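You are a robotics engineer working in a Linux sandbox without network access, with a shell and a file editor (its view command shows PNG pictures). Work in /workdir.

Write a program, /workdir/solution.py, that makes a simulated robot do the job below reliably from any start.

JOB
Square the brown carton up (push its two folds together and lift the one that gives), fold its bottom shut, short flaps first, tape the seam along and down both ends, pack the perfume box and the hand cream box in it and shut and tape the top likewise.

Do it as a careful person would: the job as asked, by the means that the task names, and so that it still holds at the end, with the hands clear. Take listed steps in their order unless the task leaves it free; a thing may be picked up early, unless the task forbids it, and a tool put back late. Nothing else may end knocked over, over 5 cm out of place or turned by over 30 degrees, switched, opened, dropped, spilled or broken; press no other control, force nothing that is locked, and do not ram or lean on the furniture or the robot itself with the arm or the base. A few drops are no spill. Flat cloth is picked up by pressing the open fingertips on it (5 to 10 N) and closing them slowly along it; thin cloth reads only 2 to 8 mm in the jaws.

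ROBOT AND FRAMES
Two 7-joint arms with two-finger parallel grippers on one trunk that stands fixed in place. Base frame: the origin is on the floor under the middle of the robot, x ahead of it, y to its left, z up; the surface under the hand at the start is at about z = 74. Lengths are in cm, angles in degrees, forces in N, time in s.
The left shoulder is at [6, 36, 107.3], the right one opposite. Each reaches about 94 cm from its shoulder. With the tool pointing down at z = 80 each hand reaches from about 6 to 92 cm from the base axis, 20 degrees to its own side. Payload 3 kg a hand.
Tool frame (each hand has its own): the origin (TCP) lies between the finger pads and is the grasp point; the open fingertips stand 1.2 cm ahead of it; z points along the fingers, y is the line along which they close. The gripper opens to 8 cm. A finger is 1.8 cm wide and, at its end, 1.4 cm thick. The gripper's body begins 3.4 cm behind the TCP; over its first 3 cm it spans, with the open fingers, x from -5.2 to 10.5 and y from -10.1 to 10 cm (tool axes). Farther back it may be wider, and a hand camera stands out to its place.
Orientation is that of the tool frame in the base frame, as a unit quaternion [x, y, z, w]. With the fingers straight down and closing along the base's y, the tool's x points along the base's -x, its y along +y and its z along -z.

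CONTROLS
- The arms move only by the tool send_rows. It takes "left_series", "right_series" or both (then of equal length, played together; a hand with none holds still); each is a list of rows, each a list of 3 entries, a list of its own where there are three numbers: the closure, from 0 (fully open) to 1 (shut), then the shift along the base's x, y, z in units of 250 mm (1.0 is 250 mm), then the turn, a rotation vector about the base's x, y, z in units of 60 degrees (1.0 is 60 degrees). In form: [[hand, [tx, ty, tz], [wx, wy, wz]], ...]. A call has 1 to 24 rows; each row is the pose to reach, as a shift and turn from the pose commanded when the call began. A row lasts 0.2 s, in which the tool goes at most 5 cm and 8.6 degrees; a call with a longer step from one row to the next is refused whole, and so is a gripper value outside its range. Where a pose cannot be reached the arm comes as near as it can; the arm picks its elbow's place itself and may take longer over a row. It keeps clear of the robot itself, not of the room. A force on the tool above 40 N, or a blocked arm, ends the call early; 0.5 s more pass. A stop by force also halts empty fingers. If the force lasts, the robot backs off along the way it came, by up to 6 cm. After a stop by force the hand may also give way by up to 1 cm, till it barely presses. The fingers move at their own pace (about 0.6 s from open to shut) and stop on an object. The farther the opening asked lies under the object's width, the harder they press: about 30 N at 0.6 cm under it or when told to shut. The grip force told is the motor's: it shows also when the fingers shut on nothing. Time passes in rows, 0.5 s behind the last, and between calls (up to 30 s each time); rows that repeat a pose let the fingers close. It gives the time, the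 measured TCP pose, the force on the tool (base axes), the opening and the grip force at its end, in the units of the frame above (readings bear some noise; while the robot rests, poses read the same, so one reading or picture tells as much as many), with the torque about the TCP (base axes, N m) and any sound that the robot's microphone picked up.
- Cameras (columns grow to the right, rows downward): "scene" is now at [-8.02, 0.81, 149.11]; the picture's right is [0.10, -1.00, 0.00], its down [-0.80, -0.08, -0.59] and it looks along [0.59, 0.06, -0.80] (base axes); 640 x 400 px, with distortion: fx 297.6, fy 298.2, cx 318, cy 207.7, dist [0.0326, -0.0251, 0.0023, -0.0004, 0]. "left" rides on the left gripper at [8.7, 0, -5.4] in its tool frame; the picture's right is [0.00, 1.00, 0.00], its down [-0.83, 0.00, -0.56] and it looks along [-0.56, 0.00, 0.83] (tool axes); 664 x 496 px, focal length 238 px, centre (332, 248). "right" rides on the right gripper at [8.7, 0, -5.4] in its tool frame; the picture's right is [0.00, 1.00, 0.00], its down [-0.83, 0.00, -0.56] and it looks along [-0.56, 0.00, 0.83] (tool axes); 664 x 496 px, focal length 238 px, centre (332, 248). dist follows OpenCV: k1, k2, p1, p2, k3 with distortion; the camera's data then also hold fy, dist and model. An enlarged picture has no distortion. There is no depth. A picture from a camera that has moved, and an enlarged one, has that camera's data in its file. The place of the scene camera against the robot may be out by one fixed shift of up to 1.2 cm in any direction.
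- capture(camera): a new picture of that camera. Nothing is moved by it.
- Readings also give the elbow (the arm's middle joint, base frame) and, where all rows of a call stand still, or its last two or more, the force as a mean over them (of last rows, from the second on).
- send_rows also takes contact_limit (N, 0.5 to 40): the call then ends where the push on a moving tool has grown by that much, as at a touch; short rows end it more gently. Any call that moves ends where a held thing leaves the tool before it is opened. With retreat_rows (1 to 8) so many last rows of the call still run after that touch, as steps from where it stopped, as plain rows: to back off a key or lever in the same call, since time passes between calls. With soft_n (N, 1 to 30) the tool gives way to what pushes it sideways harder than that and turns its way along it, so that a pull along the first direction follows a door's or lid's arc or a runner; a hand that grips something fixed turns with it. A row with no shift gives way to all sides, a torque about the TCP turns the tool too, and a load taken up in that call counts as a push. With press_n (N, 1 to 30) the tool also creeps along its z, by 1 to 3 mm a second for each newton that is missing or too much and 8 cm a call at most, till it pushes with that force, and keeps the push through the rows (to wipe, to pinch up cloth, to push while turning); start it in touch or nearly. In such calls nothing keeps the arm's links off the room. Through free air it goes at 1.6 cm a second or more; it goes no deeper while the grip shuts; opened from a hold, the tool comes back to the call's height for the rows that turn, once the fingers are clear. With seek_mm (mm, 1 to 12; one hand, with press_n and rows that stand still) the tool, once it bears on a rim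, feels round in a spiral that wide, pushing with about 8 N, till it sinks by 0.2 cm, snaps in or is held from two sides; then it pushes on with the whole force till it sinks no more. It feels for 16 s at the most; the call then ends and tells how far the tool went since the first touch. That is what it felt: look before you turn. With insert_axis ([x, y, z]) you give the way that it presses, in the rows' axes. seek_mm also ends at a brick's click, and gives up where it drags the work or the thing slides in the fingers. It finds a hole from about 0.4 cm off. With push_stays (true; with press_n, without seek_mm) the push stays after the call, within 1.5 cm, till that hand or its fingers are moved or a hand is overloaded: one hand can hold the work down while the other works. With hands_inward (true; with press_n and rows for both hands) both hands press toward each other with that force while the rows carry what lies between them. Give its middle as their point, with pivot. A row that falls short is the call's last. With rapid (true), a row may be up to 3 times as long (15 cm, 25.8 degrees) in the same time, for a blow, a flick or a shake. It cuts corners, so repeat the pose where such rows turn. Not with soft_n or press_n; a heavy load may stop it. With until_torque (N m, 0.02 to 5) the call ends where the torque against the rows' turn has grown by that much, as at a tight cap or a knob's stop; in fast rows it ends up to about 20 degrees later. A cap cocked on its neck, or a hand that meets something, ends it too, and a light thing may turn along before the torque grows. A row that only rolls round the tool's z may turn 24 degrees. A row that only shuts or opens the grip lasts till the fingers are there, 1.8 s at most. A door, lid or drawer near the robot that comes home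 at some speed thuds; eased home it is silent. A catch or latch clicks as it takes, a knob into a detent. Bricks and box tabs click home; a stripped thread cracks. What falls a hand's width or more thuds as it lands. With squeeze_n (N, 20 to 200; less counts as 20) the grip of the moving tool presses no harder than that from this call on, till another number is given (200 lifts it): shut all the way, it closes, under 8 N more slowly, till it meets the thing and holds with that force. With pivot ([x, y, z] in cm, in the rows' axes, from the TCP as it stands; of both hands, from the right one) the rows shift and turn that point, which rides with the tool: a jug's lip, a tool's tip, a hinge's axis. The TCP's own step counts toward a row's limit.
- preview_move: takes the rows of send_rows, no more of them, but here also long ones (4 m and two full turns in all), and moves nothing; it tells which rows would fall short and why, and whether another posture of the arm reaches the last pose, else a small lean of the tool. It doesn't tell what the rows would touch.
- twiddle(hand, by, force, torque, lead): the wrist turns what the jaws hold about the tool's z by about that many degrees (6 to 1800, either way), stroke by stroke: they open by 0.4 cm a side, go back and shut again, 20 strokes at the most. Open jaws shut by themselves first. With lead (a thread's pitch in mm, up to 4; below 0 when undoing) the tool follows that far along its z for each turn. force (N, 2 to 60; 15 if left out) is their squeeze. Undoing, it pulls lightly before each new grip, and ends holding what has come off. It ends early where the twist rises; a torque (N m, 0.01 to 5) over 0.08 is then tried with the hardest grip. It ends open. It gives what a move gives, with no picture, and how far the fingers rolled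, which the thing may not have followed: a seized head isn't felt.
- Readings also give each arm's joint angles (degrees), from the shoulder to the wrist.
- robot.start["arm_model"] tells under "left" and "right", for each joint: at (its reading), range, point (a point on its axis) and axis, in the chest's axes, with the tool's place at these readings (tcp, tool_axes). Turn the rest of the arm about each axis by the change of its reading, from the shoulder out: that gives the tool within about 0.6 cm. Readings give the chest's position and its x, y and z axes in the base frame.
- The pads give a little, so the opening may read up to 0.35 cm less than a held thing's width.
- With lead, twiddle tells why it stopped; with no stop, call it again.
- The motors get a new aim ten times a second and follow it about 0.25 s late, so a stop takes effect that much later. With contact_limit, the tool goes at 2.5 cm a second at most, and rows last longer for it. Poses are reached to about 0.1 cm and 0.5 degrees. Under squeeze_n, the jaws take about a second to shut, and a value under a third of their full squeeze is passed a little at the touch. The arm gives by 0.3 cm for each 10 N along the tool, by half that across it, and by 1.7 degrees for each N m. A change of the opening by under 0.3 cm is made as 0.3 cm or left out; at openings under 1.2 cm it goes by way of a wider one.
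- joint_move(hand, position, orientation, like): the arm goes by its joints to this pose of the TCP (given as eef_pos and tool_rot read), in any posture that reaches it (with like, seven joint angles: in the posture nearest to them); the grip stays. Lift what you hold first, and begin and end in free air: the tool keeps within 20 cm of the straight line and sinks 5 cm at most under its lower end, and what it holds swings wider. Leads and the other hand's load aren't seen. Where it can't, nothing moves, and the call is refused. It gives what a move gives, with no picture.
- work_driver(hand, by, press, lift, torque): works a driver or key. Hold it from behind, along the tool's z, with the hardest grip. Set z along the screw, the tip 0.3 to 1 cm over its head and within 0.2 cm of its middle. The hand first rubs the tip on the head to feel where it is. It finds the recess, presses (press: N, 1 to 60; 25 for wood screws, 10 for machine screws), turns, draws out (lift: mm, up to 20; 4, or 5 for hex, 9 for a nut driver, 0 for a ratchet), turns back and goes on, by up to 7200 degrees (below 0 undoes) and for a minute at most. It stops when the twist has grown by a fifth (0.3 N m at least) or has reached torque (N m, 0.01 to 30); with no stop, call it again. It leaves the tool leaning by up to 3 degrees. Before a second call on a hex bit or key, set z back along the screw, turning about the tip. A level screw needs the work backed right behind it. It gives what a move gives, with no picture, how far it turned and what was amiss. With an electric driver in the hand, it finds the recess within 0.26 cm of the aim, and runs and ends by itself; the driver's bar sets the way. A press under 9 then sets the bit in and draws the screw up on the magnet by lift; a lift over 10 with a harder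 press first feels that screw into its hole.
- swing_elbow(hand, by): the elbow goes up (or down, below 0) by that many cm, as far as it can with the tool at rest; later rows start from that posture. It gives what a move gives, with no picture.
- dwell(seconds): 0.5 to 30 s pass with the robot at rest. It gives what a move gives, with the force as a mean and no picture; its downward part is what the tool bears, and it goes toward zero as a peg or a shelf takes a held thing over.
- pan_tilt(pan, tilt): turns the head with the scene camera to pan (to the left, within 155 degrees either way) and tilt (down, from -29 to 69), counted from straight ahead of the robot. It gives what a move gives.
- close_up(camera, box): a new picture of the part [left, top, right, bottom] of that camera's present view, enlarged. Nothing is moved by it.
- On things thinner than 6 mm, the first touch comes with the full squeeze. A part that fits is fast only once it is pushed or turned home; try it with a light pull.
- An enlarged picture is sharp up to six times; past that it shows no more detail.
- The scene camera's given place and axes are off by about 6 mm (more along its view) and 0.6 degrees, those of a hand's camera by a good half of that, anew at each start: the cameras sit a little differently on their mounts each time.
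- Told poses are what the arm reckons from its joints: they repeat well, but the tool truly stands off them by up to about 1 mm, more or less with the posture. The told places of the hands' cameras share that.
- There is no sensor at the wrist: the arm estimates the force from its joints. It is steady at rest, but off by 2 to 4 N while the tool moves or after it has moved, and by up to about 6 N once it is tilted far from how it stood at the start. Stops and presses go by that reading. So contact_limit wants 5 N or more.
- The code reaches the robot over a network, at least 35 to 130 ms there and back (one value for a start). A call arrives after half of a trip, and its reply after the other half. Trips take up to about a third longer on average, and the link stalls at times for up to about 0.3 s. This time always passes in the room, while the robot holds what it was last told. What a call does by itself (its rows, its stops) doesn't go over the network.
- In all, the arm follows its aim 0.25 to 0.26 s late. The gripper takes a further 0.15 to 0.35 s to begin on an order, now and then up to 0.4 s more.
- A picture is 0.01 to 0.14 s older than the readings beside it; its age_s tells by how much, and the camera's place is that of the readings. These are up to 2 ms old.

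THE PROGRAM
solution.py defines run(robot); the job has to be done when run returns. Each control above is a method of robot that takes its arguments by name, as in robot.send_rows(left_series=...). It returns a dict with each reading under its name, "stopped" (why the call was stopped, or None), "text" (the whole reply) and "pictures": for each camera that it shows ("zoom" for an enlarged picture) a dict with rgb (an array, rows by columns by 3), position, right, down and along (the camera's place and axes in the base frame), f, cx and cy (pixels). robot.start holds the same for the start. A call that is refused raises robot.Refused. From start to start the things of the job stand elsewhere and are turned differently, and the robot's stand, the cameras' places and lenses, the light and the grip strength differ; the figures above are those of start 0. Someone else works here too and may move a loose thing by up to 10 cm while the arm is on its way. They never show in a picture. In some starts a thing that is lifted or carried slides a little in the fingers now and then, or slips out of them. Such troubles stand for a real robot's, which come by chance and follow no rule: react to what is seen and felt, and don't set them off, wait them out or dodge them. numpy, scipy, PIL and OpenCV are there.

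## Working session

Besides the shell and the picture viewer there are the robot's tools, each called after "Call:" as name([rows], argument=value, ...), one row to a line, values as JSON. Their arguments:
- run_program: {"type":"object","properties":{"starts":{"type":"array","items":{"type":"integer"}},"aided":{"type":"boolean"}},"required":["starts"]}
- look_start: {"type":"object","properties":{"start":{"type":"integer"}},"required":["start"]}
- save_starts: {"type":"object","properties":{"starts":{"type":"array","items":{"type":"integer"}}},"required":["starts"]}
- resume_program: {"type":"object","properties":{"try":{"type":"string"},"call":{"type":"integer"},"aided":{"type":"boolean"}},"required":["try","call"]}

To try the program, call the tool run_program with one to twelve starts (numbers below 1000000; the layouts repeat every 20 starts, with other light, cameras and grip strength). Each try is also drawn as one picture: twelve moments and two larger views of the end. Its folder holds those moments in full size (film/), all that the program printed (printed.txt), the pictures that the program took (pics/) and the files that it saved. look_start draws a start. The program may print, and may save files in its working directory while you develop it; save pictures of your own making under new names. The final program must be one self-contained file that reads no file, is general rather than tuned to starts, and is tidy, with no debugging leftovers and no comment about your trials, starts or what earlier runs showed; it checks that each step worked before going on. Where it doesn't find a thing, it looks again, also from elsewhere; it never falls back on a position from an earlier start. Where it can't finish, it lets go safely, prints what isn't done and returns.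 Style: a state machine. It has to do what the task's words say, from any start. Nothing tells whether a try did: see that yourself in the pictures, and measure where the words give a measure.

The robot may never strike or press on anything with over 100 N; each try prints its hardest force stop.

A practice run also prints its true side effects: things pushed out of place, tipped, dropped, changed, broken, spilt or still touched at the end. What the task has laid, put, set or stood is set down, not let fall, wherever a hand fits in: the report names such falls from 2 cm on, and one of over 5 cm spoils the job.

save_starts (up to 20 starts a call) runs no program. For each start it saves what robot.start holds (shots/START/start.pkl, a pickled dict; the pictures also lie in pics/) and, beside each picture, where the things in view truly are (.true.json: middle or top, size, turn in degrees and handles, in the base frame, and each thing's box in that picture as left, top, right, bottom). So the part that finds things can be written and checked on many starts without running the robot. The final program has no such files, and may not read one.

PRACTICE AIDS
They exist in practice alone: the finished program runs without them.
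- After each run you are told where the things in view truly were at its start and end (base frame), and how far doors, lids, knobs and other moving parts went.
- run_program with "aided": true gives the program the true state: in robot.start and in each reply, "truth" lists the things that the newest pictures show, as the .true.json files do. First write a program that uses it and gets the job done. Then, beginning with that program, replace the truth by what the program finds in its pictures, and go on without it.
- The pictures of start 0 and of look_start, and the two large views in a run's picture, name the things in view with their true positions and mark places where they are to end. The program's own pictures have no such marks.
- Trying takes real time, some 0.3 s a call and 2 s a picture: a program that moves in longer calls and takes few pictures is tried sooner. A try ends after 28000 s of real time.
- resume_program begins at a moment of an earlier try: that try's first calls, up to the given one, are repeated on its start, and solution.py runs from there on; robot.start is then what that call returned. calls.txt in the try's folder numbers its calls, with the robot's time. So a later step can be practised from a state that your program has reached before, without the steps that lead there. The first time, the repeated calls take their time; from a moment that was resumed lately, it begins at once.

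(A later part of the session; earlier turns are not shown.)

```bash
cd /workdir; cat dev/src/35_eyes.py dev/src/38_roller.py dev/src/dev_tail.py
```

```text
# ---------------------------------------------------------------- looking

Sight = namedtuple('Sight', 'kind spot view')


class Eyes:
    """Takes the pictures and finds the things in them."""

    def __init__(self, robot):
        self.robot = robot
        self.head = robot.start['head pan, tilt']
        self.tints, self.shift = {}, np.zeros(3)
        self.overview, self.top = None, True

    def take(self, camera, points=None):
        """A new view; that of the scene camera is enlarged round the points, if any are given."""
        if camera in HANDS:
            view = View(self.robot.capture(camera=camera)['pictures'][camera])
        else:
            box = SCENE_BOX
            if points is not None:
                pixels = self.overview.pixels(points)[0]
                box = np.r_[np.clip(pixels.min(0) - 40, 0, box[2:] - 80), np.clip(pixels.max(0) + 40, 80, box[2:])]
            picture = self.robot.close_up(camera=camera, box=[int(v) for v in box])['pictures']['zoom']
            view = View(picture, shift=self.shift)
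        if camera not in self.tints:
            self.tints[camera] = commonest_tint(view)
        view.tint = self.tints[camera]
        return view

    def lookouts(self, carton):
        """Views of the whole table: from all cameras together, from each alone, and with the head turned."""
        table = PLAN[cv2.erode(self.top.astype(np.uint8), np.ones((7, 19))) > 0][::7]
        views = [self.take(camera).only_on(table, carton) for camera in ('scene',) + HANDS]
        yield views
        yield from ([view] for view in views)
        pan, tilt = self.head
        for aside in (-30, 30):
            self.robot.pan_tilt(pan=pan + aside, tilt=tilt)
            view = self.take('scene').only_on(table, carton)
            self.robot.pan_tilt(pan=pan, tilt=tilt)
            yield [view]

    def survey(self):
        """The table's near edge and the spots of the leaflet, the goods, the gun and the flat carton."""
        self.tints, self.shift = {}, np.zeros(3)
        self.overview, views = self.take('scene'), [self.take(hand) for hand in HANDS]
        edge, self.top = table_top(self.overview)
        leaflet = leaflet_foot(self.overview, self.top, edge)
        things = {name: (self.box(name), box_model(name)) for name in GOODS}
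        things.update(gun=(self.gun().spot, gun_model()), carton=(self.flat(), flat_model()))
        closer = {name: self.near(views, name, model, spot) for name, (spot, model) in things.items()}
        self.calibrate(closer['carton'], things['carton'][0], 3.5)
        spots = {name: closer[name] or Spot(*(spot.at() + self.shift)[:2], spot.yaw) for name, (spot, _) in things.items()}
        gun, flat = spots.pop('gun'), spots.pop('carton')
        return edge + self.shift[0], leaflet, spots, gun, flat

    def best(self, views, colour, models, guesses, witnesses=()):
        """Which of the models matches best, and where; None if none does. Witnesses only help to choose."""
        match, jury = Match(views, colour), Match([*views, *witnesses], colour)
        spots = {kind: match.fit(model, guesses[kind]) for kind, model in models.items() if guesses[kind]}
        solids = {kind: placed(models[kind], spot) for kind, spot in spots.items() if self.on_table(spot)}
        kind = max(solids, key=lambda kind: jury.merit(solids[kind]), default=None)
        return Sight(kind, spots[kind], views[0]) if solids and match.accepts(solids[kind]) else None

    def on_table(self, spot):
        return np.any(self.top & (np.linalg.norm(PLAN - spot.at(), axis=-1) < 1))

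    def search(self, name, colour, models, yaws, carton=()):
        """Find a thing anywhere on the table, in any of its models and near any of the yaws."""
        for views in self.lookouts(carton):
            guesses = {kind: [Spot(*PLAN[patch].mean(0)[:2], yaw) for view in views
                              for patch in patches(view, colour, np.vstack(model)[:, 2].mean(), self.top) for yaw in yaws]
                       for kind, model in models.items()}
            sight = self.best(views, colour, models, guesses)
            if sight:
                return sight
        raise Trouble('the %s is nowhere to be seen' % name)

    def near(self, views, colour, model, guess):
        """Where a thing is that was last known at the guess; None if it isn't thereabouts."""
        sight = self.best(views, colour, {0: model}, {0: [guess]})
        return sight and sight.spot

    def flat(self):
        """Find the flat carton; its spot points from the short wall on top toward the long one."""
        rough = self.search('carton', 'card', {0: flat_model()}, range(0, 180, 30)).spot
        view = self.take('scene', outline(rough, FLAT_HALF, OPEN_END))
        spot = self.near([view], 'card', flat_model(), rough) or rough
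        return max(spot, spot.moved(yaw=180), key=lambda spot: slot_contrast(view, spot))

    def from_hands(self, hands, name, model, guess):
        """Where the hands' cameras see a thing that should be at the guess."""
        spot = self.near([self.take(hand) for hand in hands], name, model, guess)
        if not (spot and spot.near(guess, 6, 25)):
            raise Trouble('the %s is not where it should be' % name)
        return spot

    def calibrate(self, true, seen, doubt):
        """Correct the scene camera's place by a thing whose true place is known, unless they differ too much."""
        agree = bool(true) and true.near(seen, doubt, 6)
        if agree:
            self.shift = self.shift + true.at() - seen.at()
        return agree

    def gun(self, carton=()):
        """How far the tape gun is rolled over, and its spot."""
        models = {roll: gun_model(roll) for roll in range(-135, 181, 45)}
        return self.search('tape gun', 'gun', models, range(0, 360, 15), carton)

    def box(self, name):
        rough = self.search(name, name, {0: box_model(name)}, range(0, 180, 45)).spot
        return self.near([self.take('scene', outline(rough, 1, 1))], name, box_model(name), rough) or rough

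    def carton(self, expected):
        """Which of the expected stages the carton is in, and where; each is given with its likely spot."""
        models = {stage: carton_model(*stage) for stage in expected}
        view = self.take('scene', np.vstack([np.vstack(placed(models[stage], spot)) for stage, spot in expected.items()]))
        guesses = {stage: [spot.moved(yaw=yaw) for yaw in (0, -30, 30)] for stage, spot in expected.items()}
        yaws = [spot.yaw + yaw for spot in expected.values() for yaw in (0, -45, 45)]
        witnesses = [self.take(hand) for hand in HANDS if len({stage.stance for stage in expected}) > 1]
        return (self.best([view], 'carton', models, guesses, witnesses)
                or self.search('carton', 'carton', models, yaws))


def wall_angle(view, tube):
    """The angle at which the lying carton's short walls stand, and its spot."""
    match = Match([view], 'carton')

    def merit(values):
        return match.merit(placed(tube_model(values[3]), Spot(*values[:3])))
    *spot, angle = max((climb(merit, [*tube, angle], (1, 1, 3, 6), 4) for angle in (30, 60, 90)), key=merit)
    return angle, Spot(*spot)


def short_flap_angles(view, spot, middle):
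    """Where the lit side edges of the folded short flaps stand out against the far wall's inside."""
    angles, found = np.arange(40, 115, 2), []
    for outward in (0, 180):
        def contrast(angle):
            side = (WIDTH / 2 - 0.3) * (1 if outward == 0 else -1)
            edge = placed([flap_points(outward, angle, np.linspace(3, 7, 12), [side], middle)], spot)[0]
            return np.nanmean(view.sample(view.light, edge - 0.5 * spot.across) - view.sample(view.light, edge + 0.5 * Z))
        contrasts = np.nan_to_num([contrast(angle) for angle in angles])
        found.append(angles[contrasts >= contrasts.max() - 0.2 * abs(contrasts.max())].mean())
    return found


def tape_points(spot, top):
    """Points that the tape must cover: on the seam, the near wall and the far wall."""
    sides = (-0.5, 0, 0.5)
    seam = [spot.at(along, across, top) for along in np.linspace(-10, 10, 21) for across in sides]
    near, far = ([spot.at(end * HALF_LENGTH, across, top - depth) for depth in np.linspace(1.3, 5.3, 11)
                  for across in sides] for end in (1, -1))
    return np.array(seam), np.array(near), np.array(far)


# ---------------------------------------------------------------- taping

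class Roller:
    """Leads the gun's roller round the carton.

    A way is (along the seam from its middle, height over the top, angle of the gun's nose).
    On the walls a hard push levers the jaws apart, so they act as a spring: there the roller
    is sent ever deeper into the wall to keep its push up.
    """

    NEAR = HALF_LENGTH + GUN_ROLLER_RADIUS
    FAR = -NEAR
    TOP = GUN_ROLLER_RADIUS

    def __init__(self, arms, carton, top):
        self.arms, self.carton, self.top = arms, carton, top
        self.slide = 0.0        # how much farther the gun stands out of the hand than planned
        self.wall = self.NEAR   # where the near wall is felt

    def pose(self, along, height, angle):
        pose = roller_pose(self.carton, along, self.top + height, angle)
        return pose.by(self.slide * pose.R[:, 0])

    def roll(self, *ways, step=0.5):
        self.arms.move('right', [self.pose(*way) for way in ways], step=step, hold=2)

    def lag(self):
        """How far the roller is held back from its aim, along the seam."""
        return (roller_place(self.arms.pose('right')) - roller_place(self.arms.aim['right'])) @ self.carton.along

    def go_behind(self):
        """Carry the gun low over the table, round the carton's far corner and behind its far wall."""
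        def beside(along, across):
            return self.pose(self.FAR - along, -6.5, 100).by(across * self.carton.across)
        self.arms.move('right', [beside(-1.5, 15).at_height(self.arms.aim['right'].p[2]),
                                 beside(0, 12.5), beside(1.6, 10.5), beside(2.5, 0)])

    def climb_far_wall(self):
        """The gun stays upright here: leaning in, its frame would meet the top edge before the roller met the wall."""
        far = self.FAR
        self.roll((far - 1, -6.5, 94))
        free = self.lag()
        self.roll((far + 0.6, -6.5, 86), (far + 1.7, -6.5, 86))
        if free - self.lag() < 0.2:
            raise Trouble('the roller did not meet the far wall')
        self.roll((far + 3.5, -1.8, 86), step=0.4)
        self.roll((far + 2.2, -0.5, 90), (far + 1.3, 1.0, 94), (far + 1.0, 2.8, 98), (far + 2.5, 2.8, 98))

    def start_seam(self):
        if not self.arms.touch('right', -Z, 2.8, step=0.08):
            raise Trouble('the roller did not meet the top')
        self.slide = roller_place(self.arms.pose('right'))[2] - self.top - self.TOP
        self.roll((self.FAR + 2.5, self.TOP - 0.12, 98), (-5, self.TOP - 0.12, 98))

    def finish_seam(self):
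        self.roll((0, self.TOP - 0.17, 108), (5, self.TOP - 0.25, 120), (9, self.TOP - 0.3, 130), step=1)

    def descend_near_wall(self):
        near, top = self.NEAR, self.TOP
        self.roll((near - 1.6, top - 0.3, 140), (near - 0.8, top - 0.25, 145), (near + 0.6, top - 0.5, 150),
                  (near + 1.5, -0.5, 155), (near + 1.5, -1.7, 158))
        free, opening = self.lag(), self.arms.opening('right')
        for self.wall in np.arange(near + 0.5, near - 2, -0.25):
            self.roll((self.wall, -1.7, 158), step=0.25)
            if self.lag() - free > 0.24 or self.arms.opening('right') - opening > 0.06:
                return self.roll((self.wall - 0.35, -5.5, 158), step=0.4)
        raise Trouble('the roller did not meet the near wall')

    def cut(self):
        """Tilt the gun until its blade meets the wall and the tape snaps."""
        self.arms.heard('snap')
        tilts = ((146, 0.7), (139, 0.85), (134, 0.9), (130, 0.9), (126, 0.9), (122, 0.8), (135, 1.7), (128, 1.8))
        for angle, deeper in tilts:
            self.roll((self.wall - deeper, -5.5, angle))
            if self.arms.heard('snap'):
                break
        else:
            print('the cut was not heard')
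        self.roll((self.NEAR + 2.5, -5.5, 125), step=1)

    def go_aside(self):
        pose = self.pose(self.NEAR + 2.5, -5.5, 125).by(12 * self.carton.across)
        self.arms.move('right', [pose, pose.by(4 * (self.carton.across - self.carton.along))])


import pickle, traceback, time, os
LOG=open('log.txt','w',buffering=1)
def log(*a): LOG.write(' '.join(map(str,a))+'\n')
def f1(v): return '['+' '.join('%.1f'%x for x in v)+']' if v is not None else 'None'
def true_carton(T,stance):
    P=lambda n:T.get('brown carton'+n)
    if stance=='flat':
        t=P('') or P(' inside')
        if t is None: return None
        c=np.array(t['centre']) if 'centre' in t else np.array(t['top'])+4.3*heading(t['yaw']+90)
        return Spot(c[0],c[1],t['yaw']).moved(7.5)
    pairs=[(P(' left wall'),P(' right wall'),0),(P(''),P(' back wall'),90)]
    if stance=='lying' and P(''): return Spot(*P('')['centre'][:2],P('')['yaw'])
    if stance=='on end': pairs=pairs[1:]
    for a,b,o in pairs:
        if a and b:
            a,b=np.array(a['centre']),np.array(b['centre']); return Spot(*((a+b)/2)[:2],yaw_of(b-a)+o)
class Proxy:
    def __init__(s,robot): s.r=robot; s.n=0; s.start=robot.start; s.Refused=robot.Refused; s.T={}; s.A={}; s.last=robot.start; s.ext=[0,0]; s.npic=0; s.state=''
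    def __getattr__(s,k):
        def f(**a):
            s.n+=1; r=getattr(s.r,k)(**a)
            if 'left_elbow' in r: s.last=r; s.ext=[max(s.ext[0],r['left_elbow'][1]),min(s.ext[1],r['right_elbow'][1])]
            if k in('capture','close_up'):
                s.T={t['name']:t for t in r.get('truth',[])}; s.A=s.T if k=='close_up' else {**s.A,**s.T}
                for c,p in r['pictures'].items():
                    s.npic+=1; p=dict(p); p['png']=cv2.imencode('.png',p.pop('rgb'))[1]; pickle.dump(dict(pic=p,truth=s.T,call=s.n),open('%03d_%s_%s.pkl'%(s.n,s.state,c),'wb'))
            h=[l for l in r['text'].split('\n') if 'heard' in l and ('thud' in l or 'snap' in l or 'rip' not in l)]
            if h or (r.get('stopped') and 'as much as' not in r['stopped']): log('   #%d'%s.n,k,h,r.get('stopped'))
            return r
        return f
def note(a,tag):
    log('   %s'%tag,' | '.join('%s %s e%s F%s w%.2f g%.0f J%s'%(h[0],f1(a.pose(h).p),f1(a.pose(h).p-a.aim[h].p),f1(a.reply[h+'_wrist_force']),a.opening(h),a.reply[h+'_gripper_force'],[round(x) for x in a.reply[h+'_joint angles']]) for h in HANDS).replace(', ',','))
def spy(owner,name,show):
    old=getattr(owner,name) if not isinstance(owner,dict) else owner[name]
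    def new(*a,**k):
        t=time.process_time(); r=old(*a,**k); log('   ',name,show(r,*a,**k),'(%.1fs)'%(time.process_time()-t)); return r
    owner.__setitem__(name,new) if isinstance(owner,dict) else setattr(owner,name,new)
NAMES={'gun':'red tape gun'}
def truth_of(px,name,stance='flat',like=None):
    if name=='carton': t=true_carton(px.T,stance)
    else: t=px.T.get(NAMES.get(name,name)); t=t and Spot(*t['centre'][:2],t['yaw'])
    if not t or like is None: return ''
    t=t.facing(like.yaw); d=like.at()-t.at(); return 'err(al %.2f ac %.2f yaw %.1f)'%(d@like.along,d@like.across,like.yaw-t.yaw)
def angles(px): return ' '.join(sorted(''.join(w[0] if w!='back' else 'K' for w in n.split()[2:])+'=%.0f'%t['now'] for n,t in px.T.items() if 'now' in t and abs(t['now'])>1.5))
RESUME=None
def run(robot):
    px=Proxy(robot); job=Job(px); state=job.survey; G=globals()
    spy(Eyes,'from_hands',lambda r,s,h,n,m,g:'%s %s guess %s %s'%(n,f1(r),f1(g),truth_of(px,n,like=r)))
    spy(Eyes,'survey',lambda r,s:'edge %.1f leaflet %s goods %s gun %s flat %s shift %s %s'%(r[0],f1(r[1]),[f1(v) for v in r[2].values()],f1(r[3]),f1(r[4]),f1(s.shift),truth_of(px,'carton',like=r[4])))
    spy(Eyes,'carton',lambda r,s,e:'%s %s planned %s %s %s'%(tuple(r.kind),f1(r.spot),f1(e[r.kind]),truth_of(px,'carton',r.kind.stance,r.spot),angles(px)))
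    old_best=Eyes.best
    def best(s,views,colour,models,guesses,witnesses=()):
        r=old_best(s,views,colour,models,guesses,witnesses)
        if witnesses:
            m=Match(views,colour); sp={k:m.fit(models[k],guesses[k]) for k in models if guesses[k]}
            log('    jury',{str(k[0] if isinstance(k,tuple) else k):[int(Match([v],colour).merit(placed(models[k],sp[k]))/100) for v in [*views,*witnesses]] for k in sp})
        return r
    Eyes.best=best
    spy(Eyes,'gun',lambda r,s,*a:'%s %s TRUE %s'%(r.kind,f1(r.spot),(lambda t:t and '%s yaw %s tilt %s h %s'%(t['centre'],t['yaw'],t['tilt'],t['handles']))(px.A.get('red tape gun'))))
    spy(Room,'route',lambda r,*a:'%d: '%len(r)+' '.join('%.0f,%.0f,%.0f'%tuple(x) for x in r[::3]+r[-1:])); spy(Room,'stroke',lambda r,*a:'%s %d cam %.0f..%.0f lean %.0f'%(r[0],len(r[1]),yaw_of(r[1][0].R[:,0]),yaw_of(r[1][-1].R[:,0]),-math.degrees(math.asin(r[1][0].R[2,0]))))
    spy(Eyes,'box',lambda r,s,n:'%s %s'%(f1(r),truth_of(px,n,like=r)))
    spy(Eyes,'calibrate',lambda r,s,*a:'%s %s'%(r,f1(s.shift)))
    spy(G,'wall_angle',lambda r,*a:'%.0f %s'%(r[0],f1(r[1]))); spy(G,'short_flap_angles',lambda r,*a:f1(r)); spy(View,'share',lambda r,*a:'%.2f'%r)
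    spy(Roller,'roll',lambda r,s,*w,**k:'%s lag %.2f dz %.2f F%s w%.2f g%.0f slide %.2f %s'%(f1(w[-1]),s.lag(),(s.arms.pose('right').p-s.arms.aim['right'].p)[2],f1(s.arms.reply['right_wrist_force']),s.arms.opening('right'),s.arms.reply['right_gripper_force'],s.slide,s.arms.reply['text'].count('rip,')+s.arms.reply['text'].count(': rip')))
    spy(Arms,'touch',lambda r,s,h,*a,**k:'%s %s z %.2f w%.2f'%(r,h,s.pose(h).p[2],s.opening(h)))
    if RESUME:
        d=pickle.load(open(RESUME,'rb')); px.n=d.pop('n'); state=getattr(job,d.pop('state')); job.arms.closure=d.pop('closure'); e=d.pop('eyes')
        job.eyes.tints,job.eyes.shift,job.eyes.top=e[:3]; job.eyes.overview=View.__new__(View); job.eyes.overview.__dict__.update(e[3])
        edge,ob=d.pop('room'); ob=ob if isinstance(ob,dict) else {'tray':ob[:1],'perfume box':ob[1:2],'hand cream box':ob[2:3],'gun':ob[3:6],'leaflet':ob[6:]}; job.room=Room(edge,{k:[Obstacle(Spot(*o[0]),*o[1:]) for o in v] for k,v in ob.items()})
        job.station,job.carton,job.gun_home=(Spot(*d[k]) for k in('station','carton','gun_home')); job.stage=Stage(*d['stage']); job.expected={Stage(*k):Spot(*v) for k,v in d['expected'].items()}
        job.gun_away,job.packed,job.done=d['gun_away'],d['packed'],d['done']
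        if 'prepare' in G: state=prepare(job,state) or state
    try:
        while state:
            px.state=state.__name__; log('STATE #%d t=%.0f'%(px.n,px.last['time']),px.state,'elbows %.0f %.0f'%tuple(px.ext)); px.ext=[0,0]
            if job.room and px.state!='check_tape':
                o=job.eyes.overview.__dict__
                pickle.dump(dict(n=px.n,state=px.state,closure=job.arms.closure,eyes=(job.eyes.tints,job.eyes.shift,job.eyes.top,{k:o[k] for k in('position','axes','focal','centre')}),room=(job.room.edge,{k:[(tuple(o[0]),)+tuple(o[1:]) for o in v] for k,v in job.room.things.items()}),station=tuple(job.station),carton=tuple(job.carton),gun_home=tuple(job.gun_home),stage=tuple(job.stage),expected={tuple(k):tuple(v) for k,v in job.expected.items()},gun_away=job.gun_away,packed=job.packed,done=job.done),open('S%d_%s.st'%(px.n,px.state),'wb'))
            state=job.step(state)
            if state==job.recover:
                note(job.arms,'TROUBLE'); log(job.arms.reply['text'][:400])
                if G.get('STOP'): break
    except Exception as e:
        log(traceback.format_exc()); print('CRASH in',px.state,repr(e)[:300])
```

```bash
cd /workdir; cat dev/src/40_job.py
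```

```text
# ---------------------------------------------------------------- the job

class Job:
    """The state machine. Each state is a method that returns the next state.

    A working state first names the stages in which it may leave the carton. Then inspect
    sees which of them it is in, and picks the state that follows from there.
    """

    VISITS = {'inspect': 99, 'place_flat': 10, 'recover': 10, 'pack': 6, 'take_gun': 7, 'tape': 7, 'fetch_gun': 20,
              'set_carton': 8}
    PARTS = ['square the carton up', 'shut its bottom', 'tape its bottom', 'pack the perfume box',
             'pack the hand cream box', 'shut its top', 'tape its top']

    def __init__(self, robot):
        self.arms, self.eyes = Arms(robot), Eyes(robot)
        self.room = self.station = self.carton = self.view = None
        self.stage, self.expected = FLAT, {}
        self.gun_home, self.gun_posture, self.gun_away = None, None, False
        self.box_home, self.packed = None, {}
        self.done, self.visits = set(), Counter()

    def run(self):
        state = self.survey
        while state:
            state = self.step(state)

    def step(self, state):
        name = state.__name__
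        self.visits[name, self.stage.stance] += 1
        if self.visits[name, self.stage.stance] > self.VISITS.get(name, 4):
            return self.give_up
        try:
            return state()
        except Trouble as trouble:
            print('%s: %s' % (name, trouble))
            return self.recover

    @property
    def middle(self):
        """The height of the middle of the walls."""
        return TABLE + MIDDLE_HEIGHT[self.stage.stance]

    @property
    def top(self):
        return self.middle + SHUT_END

    @property
    def solids(self):
        return placed(carton_model(*self.stage), self.carton)

    @property
    def taping_spot(self):
        """Where the gun can follow the seam."""
        return self.station._replace(yaw=np.interp(self.station.x, [53, 65], [205, 192]))

    def expect(self, spot, **change):
        self.expected[self.stage._replace(**change)] = spot

    # ---- looking and deciding

    def survey(self):
        self.arms.park()
        edge, leaflet, goods, self.gun_home, self.carton = self.eyes.survey()
        self.room = Room(edge, furnish(leaflet, goods, self.gun_home))
        self.station = self.room.station()
        self.expect(self.carton)
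        return self.place_flat

    def inspect(self):
        self.arms.park()
        self.stage, seen, self.view = self.eyes.carton(self.expected)
        planned = self.expected[self.stage]
        seen = seen.facing(planned.yaw)
        self.carton = seen._replace(yaw=planned.yaw) if seen.near(planned, 3, 3.5) else seen
        self.expected = {self.stage: self.carton}
        return self.decide()

    def decide(self):
        stance, short, long = self.stage
        if self.gun_away:
            return self.fetch_gun
        if stance == 'flat':
            return self.place_flat
        if stance == 'lying':
            return self.check_walls
        if stance == 'on end':
            return self.turn_onto_bottom
        if stance == 'upright' and len(self.packed) < len(GOODS):
            return self.pack if long == SPREAD else self.open_top
        if long in (SPREAD, 0):
            return self.check_short_flaps if short else self.fold_short_flaps
        return self.check_tape if long == 90 else self.take_gun

    def check_walls(self):
        angle, seen = wall_angle(self.view, self.carton)
        self.stage, self.carton = self.stage._replace(short=angle), seen._replace(yaw=self.carton.yaw)
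        if angle < 77:
            return self.square
        self.done.add('square the carton up')
        return self.stand_up

    def check_short_flaps(self):
        """The long flaps jam on short flaps that stand up too far."""
        down = min(short_flap_angles(self.view, self.carton, self.middle - TABLE)) > 78
        return self.fold_long_flaps if down else self.fold_short_flaps

    def check_tape(self):
        """Look at the seam and the near wall from the head, and at the far wall from the right hand."""
        seam, near, far = tape_points(self.carton, self.top)
        self.arms.closure['right'] = 0.0
        lookout = Pose(self.carton.at(-HALF_LENGTH - 4.5, 0, self.top + 5), tool(self.carton.yaw - 180))
        self.arms.move('right', [lookout.at_height(106), lookout])
        behind = self.eyes.take('right')
        self.arms.park('right')
        end = 'bottom' if self.stage.stance == 'bottom up' else 'top'
        self.done.add('shut its ' + end)
        if min(self.view.share('tape', seam), self.view.share('tape', near), behind.share('tape', far)) > 0.8:
            self.done.add('tape its ' + end)
        elif self.visits['check_tape', self.stage.stance] < 3:
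            print('the tape on the %s has gaps' % end)
            return self.take_gun
        return self.turn_onto_end if end == 'bottom' else self.report

    # ---- opening the flat carton

    def place_flat(self):
        """Press on the flat carton with both hands and slide it toward where it can be opened."""
        arms, room = self.arms, self.room
        goal = room.squaring_spot(self.station)
        flat = self.carton = self.carton.facing(goal.yaw, 360)
        if flat.near(goal, 2.5, 5) and room.clearance(room.squaring_points(flat)) > min(
                1.0, room.clearance(room.squaring_points(goal)) - 0.7):
            return self.square
        path = [spot for spot in room.drag_path(flat, goal) if abs(spot.yaw - flat.yaw) < 72]
        line = 270 - (path[-1].yaw - flat.yaw) / 2
        offset = turn(Z, -flat.yaw) @ heading(line - 90) * 4

        def pose(hand, spot, height):
            return drag_pose(hand, spot.at(*offset[:2]), line + spot.yaw - flat.yaw, height)
        arms.closure = dict.fromkeys(HANDS, 1.0)
        arms.both(pose, [(flat, 22), (flat, 9)])
        if not self.look_at_flat(flat).near(flat, 2, 5):
            return self.place_flat
        arms.both(pose, [(flat, 1.9)], step=1)
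        arms.both(pose, [(flat, 1.3)], step=0.3, hold=6, press_n=7)
        sunk = {hand: pose(hand, flat, 0).p[2] - arms.aim[hand].p[2] for hand in HANDS}
        arms.both(lambda hand, spot: pose(hand, spot, -sunk[hand]), [(spot,) for spot in path],
                  step=1.2, hold=1, press_n=7)
        self.expect(path[-1])
        arms.both(pose, [(path[-1], 9)])
        self.look_at_flat(path[-1])
        return self.place_flat

    def look_at_flat(self, guess):
        self.carton = self.eyes.from_hands(HANDS, 'carton', flat_model(), guess)
        self.expect(self.carton)
        return self.carton

    def square(self):
        """Push the folds together, lift the right one, and bend the walls past square so that they stay."""
        arms, first = self.arms, self.stage.short
        flat = self.carton if self.stage == FLAT else self.carton.moved(WIDTH / 2 - fold_slide(first))

        def apart(hand, lift):
            return opening_pose(hand, flat, first, -FOLD_GAP).up(lift)
        arms.closure = dict.fromkeys(HANDS, 1.0)
        arms.both(apart, [(20 - first / 7,), (8,)])
        if self.stage == FLAT:
            if not self.look_at_flat(flat).near(flat, 1, 2):
                return self.place_flat
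            flat = self.carton
        for angle in (30, 60, 90):
            self.expect(flat.moved(fold_slide(angle) - WIDTH / 2), stance='lying', short=angle)
        arms.sync()
        arms.both(apart, [(8,), (1.5,)])
        arms.both(apart, [(0,)], step=0.4, hold=2)

        def pose(hand, angle):
            return opening_pose(hand, flat, angle, np.interp(angle, [2, 8, 20, 35], [0.7, 0.6, 0.15, 0.0]))
        arms.both(pose, [(first,)], step=0.3, hold=3)
        for angles in ([3, 4, 6, 8, 10, 13, 16, 20, 25, 30, 35, 40], range(42, 85, 2)):
            arms.both(pose, [(angle,) for angle in angles if angle > first], hold=2)

        def swing_walls(start, end, count, rise, **options):
            arms.sync('right')
            arms.move('right', [arms.aim['right'].by(fold_place(flat, angle) - fold_place(flat, start))
                                .up((start - angle) * rise) for angle in np.linspace(start, end, count)], **options)
        arms.move('right', [arms.aim['right'].up(-0.35)], hold=2, brace=True)
        arms.move('left', [arms.aim['left'].by(3 * Z - 2 * flat.along)], step=1, brace=True)
        arms.move('left', [fold_pose('left', flat, flat.at(-FLAT_HALF - 3, 0, TABLE + 18), 0)], hold=2, brace=True)
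        swing_walls(86, 130, 22, 0, hold=2, press_n=14)
        arms.call('dwell', seconds=14)
        swing_walls(132, 90, 16, 0.04, hold=1)
        return self.inspect

    # ---- turning the carton

    def tumble(self, tumble, goal, stance, pinch_yaw):
        arms, start, end = self.arms, self.carton.moved(yaw=pinch_yaw), goal.moved(yaw=pinch_yaw)
        self.expect(goal, stance=stance, short=0, long=0)

        def pose(hand, share, gap, lift):
            return tumble.pose(hand, start, end, share, gap, lift)
        arms.closure = dict.fromkeys(HANDS, Tumble.CLOSURE)
        arms.both(pose, [(0, 6, 12), (0, 2.5, 0)])
        arms.sync()
        arms.both(pose, [(0, -0.3, 0)], step=0.5, hold=3)
        arms.both(pose, [(share, -0.3, 1.2) for share in np.linspace(0, 1, 19)], step=1.5, hold=2)
        arms.both(pose, [(1, -0.3, 0.1)], step=0.4, hold=2)
        arms.both(pose, [(1, 2, 0.1)], step=0.5)
        arms.both(pose, [(1, 5, 12)])

    def stand_up(self):
        """Stand the open tube on its top flaps. The hands centre it, which tells the head's error."""
        goal = self.station._replace(yaw=np.interp(self.station.x, [53, 62], [FOLD_YAW, 262]))
        self.tumble(STAND_UP, goal, 'bottom up', 0)
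        state = self.inspect()
        if self.stage.stance == 'bottom up' and self.eyes.calibrate(goal, self.carton, 1.5):
            self.carton = goal
        return state

    def turn_onto_end(self):
        self.tumble(ONTO_END, self.station._replace(yaw=183.0), 'on end', 90)
        return self.inspect

    def turn_onto_bottom(self):
        self.tumble(ONTO_BOTTOM, self.station._replace(yaw=195.0), 'upright', 90)
        return self.inspect

    def swivel(self, goal, ways):
        """Close in on the carton's long sides by these ways, and turn it on the table between the hands."""
        arms, start = self.arms, self.carton
        arms.closure = dict.fromkeys(HANDS, 0.0)
        arms.both(lambda hand: Pose(start.at(0, 17 * SIDE[hand], 107), tool(180 if hand == 'left' else 260)), [()])
        self.on_long_flaps([(ways[0][0], 3, 12), ways[0]])
        self.on_long_flaps(ways[1:], step=1.5)
        arms.both(lambda hand, spot: long_flap_pose(hand, spot, self.middle, *ways[-1]),
                  [(start.toward(goal, share),) for share in np.linspace(0, 1, 13)], step=1.5, hold=1)
        self.carton = goal

    def swivel_by_flaps(self, goal):
        self.expect(goal, long=0)
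        self.swivel(goal, [(self.stage.long, 2.5)] + [(angle,) for angle in np.linspace(self.stage.long, 12, 6)])

    def set_carton(self):
        """Bring a carton that was pushed aside back for taping: first along its seam, then across and round."""
        start, goal = self.carton, self.taping_spot
        ahead = (goal.at() - start.at()) @ start.along
        if abs(ahead) < 2.5:
            self.expect(goal)
            self.swivel(goal, [(0, 2.5, -3.5), (0, 0.05, -3.5)])
            self.on_long_flaps([(0, 2.5, -3.5)], step=1)
            return self.inspect
        hand = 'left' if ahead > 0 else 'right'

        def pose(travel, *way):
            end = start.moved(SIDE[hand] * (LENGTH - WIDTH) / 2 + travel, 0, -90)
            return long_flap_pose(hand, end, self.middle, 0, *way)
        self.arms.closure[hand] = 0.0
        self.arms.move(hand, [pose(0, 3, 12).at_height(107), pose(0, 3, 8)])
        self.expect(start.moved(ahead))
        self.arms.ease(hand, [pose(0, 2.5, -3.5), pose(0, 0, -3.5), pose(ahead, 0, -3.5), pose(ahead, 2.5, -3.5)])
        return self.inspect

    def on_long_flaps(self, ways, face=1, **options):
        self.arms.both(lambda hand, *way: long_flap_pose(hand, self.carton, self.middle, *way, face=face),
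                       ways, **options)

    # ---- shutting an end

    def fold_short_flaps(self):
        """Fold both short flaps far past level and hold them there, so that they stay down."""
        def pose(hand, *way):
            return short_flap_pose(hand, self.carton, self.middle, *way)
        self.expect(self.carton, short=FOLDED)
        self.arms.closure = dict.fromkeys(HANDS, 0.0)
        self.arms.both(pose, [(0, 2.5, 13), (0, 2.5)])
        self.arms.both(pose, [(angle,) for angle in range(0, 161, 5)], hold=2)
        self.arms.call('dwell', seconds=6)
        self.arms.both(pose, [(angle,) for angle in range(160, 55, -10)] + [(60, 1, 4.5)])
        return self.inspect

    def fold_long_flaps(self):
        """Turn the seam to where the gun can follow it, and crease the long flaps shut."""
        self.swivel_by_flaps(self.taping_spot)
        self.expect(self.carton, long=CREASED)
        self.on_long_flaps([(angle, -0.5 * angle / 90) for angle in range(18, 91, 6)], hold=12)
        self.on_long_flaps([(angle, 0.2) for angle in (80, 65, 50, 35)] + [(30, 3, 7)])
        return self.inspect

    def press_flaps(self, along, lean, approach):
        """The left hand comes down on both long flaps and keeps pressing."""
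        pose = holding_pose(self.carton, along, self.top, lean)
        self.arms.closure['left'] = 0.0
        self.arms.move('left', [pose.up(approach + 4).by(-16 * self.carton.across), pose.up(approach)])
        self.arms.move('left', [pose.up(-0.1)], step=0.8)
        self.arms.move('left', [self.arms.aim['left']], hold=8, press_n=18, push_stays=True)

    def release_flaps(self):
        lifted = self.arms.aim['left'].up(5)
        self.arms.move('left', [lifted, lifted.up(3).by(-22 * self.carton.across)], brace=True)

    # ---- the tape gun

    def on_handle(self):
        return abs(self.arms.opening('right') - GUN_HANDLE) < 0.3

    def take_gun(self):
        arms = self.arms
        if not self.carton.near(self.taping_spot, 3.5, 7):
            return self.set_carton
        roll, gun, _ = self.eyes.gun(self.solids)
        if roll or not gun.near(self.gun_home, 3.5, 20):
            return self.fetch_gun
        arms.closure['right'] = 0.2
        arms.move('right', [gun_grip_pose(gun).up(height) for height in (28, 9)])
        gun = self.eyes.from_hands(['right'], 'gun', gun_model(), gun.facing(0, 360))
        self.gun_away = True
        arms.ease('right', [gun_grip_pose(gun).up(height) for height in (7, 0)])
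        arms.grip('right', 1.0, squeeze_n=200)
        if not self.on_handle():
            arms.grip('right', 0.2)
            raise Trouble('the fingers missed the handle of the tape gun')
        arms.move('right', gun_raising(gun), step=2)
        self.gun_posture = arms.reply['right_joint angles']
        if not self.on_handle():
            raise Trouble('the tape gun has turned in the fingers')
        return self.tape

    def tape(self):
        """Roll the tape up the far wall, along the seam and down the near wall, and cut it."""
        roller = Roller(self.arms, self.carton, self.top)
        self.expect(self.carton, long=90)
        roller.go_behind()
        self.press_flaps(7.5, 12, 7)
        roller.climb_far_wall()
        roller.start_seam()
        self.release_flaps()
        roller.finish_seam()
        self.press_flaps(-6, 0, 5)
        roller.descend_near_wall()
        roller.cut()
        roller.go_aside()
        return self.return_gun

    def return_gun(self):
        self.lay_gun_down()
        self.release_flaps()
        if not self.eyes.from_hands(['right'], 'gun', gun_model(), self.gun_home).near(self.gun_home, 3.5, 20):
            raise Trouble('the tape gun is not back in its place')
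        self.gun_away = False
        return self.inspect

    def lay_gun_down(self):
        arms, lowering = self.arms, gun_raising(self.gun_home)[::-1]
        arms.move('right', [lowering[0].up(2.5)])
        arms.move('right', [pose.up(1.5) for pose in lowering], step=2, contact_limit=15)
        arms.touch('right', -Z, 2.5, step=0.15)
        arms.grip('right', 0.2)
        arms.move('right', [arms.aim['right'].up(9)])

    def fetch_gun(self):
        """Push a fallen gun over if it stands on edge, and slide it back to its place by its roll."""
        roll, gun, _ = self.eyes.gun(self.solids)
        model, room = gun_model(roll), self.room.round_carton(self.carton, self.stage, 'gun')
        point = np.append(model[0].mean(0)[:2], model[0][:, 2].max())
        self.gun_away = roll != 0 or not gun.near(self.gun_home, 3.5, 20)
        if roll % 180:
            goals = [gun.moved(0, 9 * side) for side in (np.sign(roll), -np.sign(roll))]
            goal = max(goals, key=lambda goal: min(room.clearance(np.vstack(placed(model, goal))), 1))
            self.slide(*room.stroke([gun.toward(goal, k / 3) for k in range(4)], point), 1.0)
        elif self.gun_away:
            self.slide(*room.stroke(room.route(model, gun, self.gun_home), point), 0.4)
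        return self.inspect if self.gun_away else self.decide()

    def slide(self, hand, poses, closure):
        """Press the fingertips on a thing and lead it through these poses."""
        arms = self.arms
        arms.closure[hand] = closure
        arms.move(hand, [poses[0].at_height(106), poses[0].up(12)])
        arms.ease(hand, [poses[0].up(2)])
        arms.move(hand, [arms.aim[hand]], hold=14, press_n=7)
        sunk = poses[0].p[2] - arms.aim[hand].p[2]
        if sunk > 2:
            raise Trouble('the %s fingers found nothing to press on' % hand)
        arms.move(hand, [pose.up(-sunk) for pose in poses], step=1.2, hold=1, press_n=7)

    # ---- packing

    def open_top(self):
        """Turn the carton to the left arm and bend its long flaps outward to make room for the hand."""
        self.swivel_by_flaps(self.station)
        self.expect(self.carton, long=SPREAD)
        self.on_long_flaps([(0, 2), (0, 2, 11)])
        self.on_long_flaps([(0, 1.2, 11), (0, 1.2, 5.5)], face=-1)
        self.on_long_flaps([(angle, 0, 5.5) for angle in np.linspace(0, -95, 17)], face=-1, hold=5)
        self.on_long_flaps([(angle, 0.2, 5.5) for angle in np.linspace(-95, -35, 5)] + [(-20, 0, 12)], face=-1)
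        return self.inspect

    def pack(self):
        """Lay the next box across the middle of the carton, where the short flaps sweep past it."""
        arms, name = self.arms, next(name for name in GOODS if name not in self.packed)
        box, height = self.eyes.box(name), GOODS[name][2]
        if box.distance(self.carton) > HALF_WIDTH:
            floor, place = CARD + sum(self.packed.values()), self.carton.moved(yaw=-270)
            goal = box_pose(place, TABLE + floor + height)
            height = self.grip_box(name, box.facing(75))
            self.set_box_down(goal)
            if not self.eyes.from_hands(['left'], name, box_model(name, floor), place).near(place, 2, 15):
                raise Trouble('the %s does not lie in the middle of the carton' % name)
        self.packed[name] = height
        self.done.add('pack the ' + name)
        return self.inspect

    def grip_box(self, name, box):
        """Lift a box off its support; the opening tells on which side it lies, and so its height."""
        arms, (_, width, height) = self.arms, GOODS[name]
        top, opened = TRAY_FLOOR + height, 1 - (width + 2.4) / 8
        arms.swing('left', box_pose(box, top).at_height(101), [8.0, 12.0, 8.0, 115.0, -5.0, 55.0, box.yaw - 165])
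        arms.closure['left'] = opened
        arms.move('left', [box_pose(box, top).up(9)])
        self.box_home = box_pose(self.eyes.from_hands(['left'], name, box_model(name), box), top)
        arms.move('left', [self.box_home.up(lift) for lift in (9, 3, 0)], hold=1)
        arms.grip('left', 1.0, squeeze_n=20)
        if not height - 0.5 < arms.opening('left') < width + 0.5:
            arms.grip('left', opened)
            raise Trouble('the fingers missed the ' + name)
        arms.move('left', [self.box_home.up(3)], step=1)
        return height if arms.opening('left') > (width + height) / 2 - 0.15 else width

    def set_box_down(self, goal):
        arms = self.arms
        arms.move('left', [arms.aim['left'].at_height(99), goal.at_height(99)])
        arms.sync()
        arms.move('left', [goal.at_height(96), goal.up(1.2)], step=1.5)
        arms.touch('left', -Z, 2, step=0.12)
        arms.grip('left', 1 - (arms.opening('left') + 2.4) / 8)
        arms.move('left', [goal.at_height(97)], step=2)

    # ---- when a step fails

    def let_go(self):
        """Draw the empty hands back, and put whatever is held where it came from."""
        arms = self.arms
        arms.sync()
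        empty = [hand for hand in HANDS if not arms.holds(hand)]
        with suppress(Trouble):
            arms.play({hand: [arms.aim[hand].by(-4 * arms.aim[hand].R[:, 2])] for hand in empty}, step=1)
        if arms.holds('right'):
            with suppress(Trouble):
                if arms.aim['left'].p[1] < 15:
                    self.release_flaps()
                arms.move('right', [arms.aim['right'].at_height(self.top + 26)], step=1.5)
            raised = gun_raising(self.gun_home)[-1].at_height(arms.aim['right'].p[2])
            arms.swing('right', raised, self.gun_posture or arms.reply['right_joint angles'])
            self.lay_gun_down()
        if arms.holds('left'):
            self.set_box_down(self.box_home)
        arms.park()

    def recover(self):
        self.let_go()
        return self.inspect if self.room else self.survey

    def give_up(self):
        try:
            self.let_go()
        except Trouble as trouble:
            print('could not draw back: %s' % trouble)
        return self.report

    def report(self):
        missing = [part for part in self.PARTS if part not in self.done] + ['put the tape gun back'] * self.gun_away
        print('Not done: ' + ', '.join(missing) if missing else 'The carton is packed and taped.')


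def run(robot):
    Job(robot).run()
```

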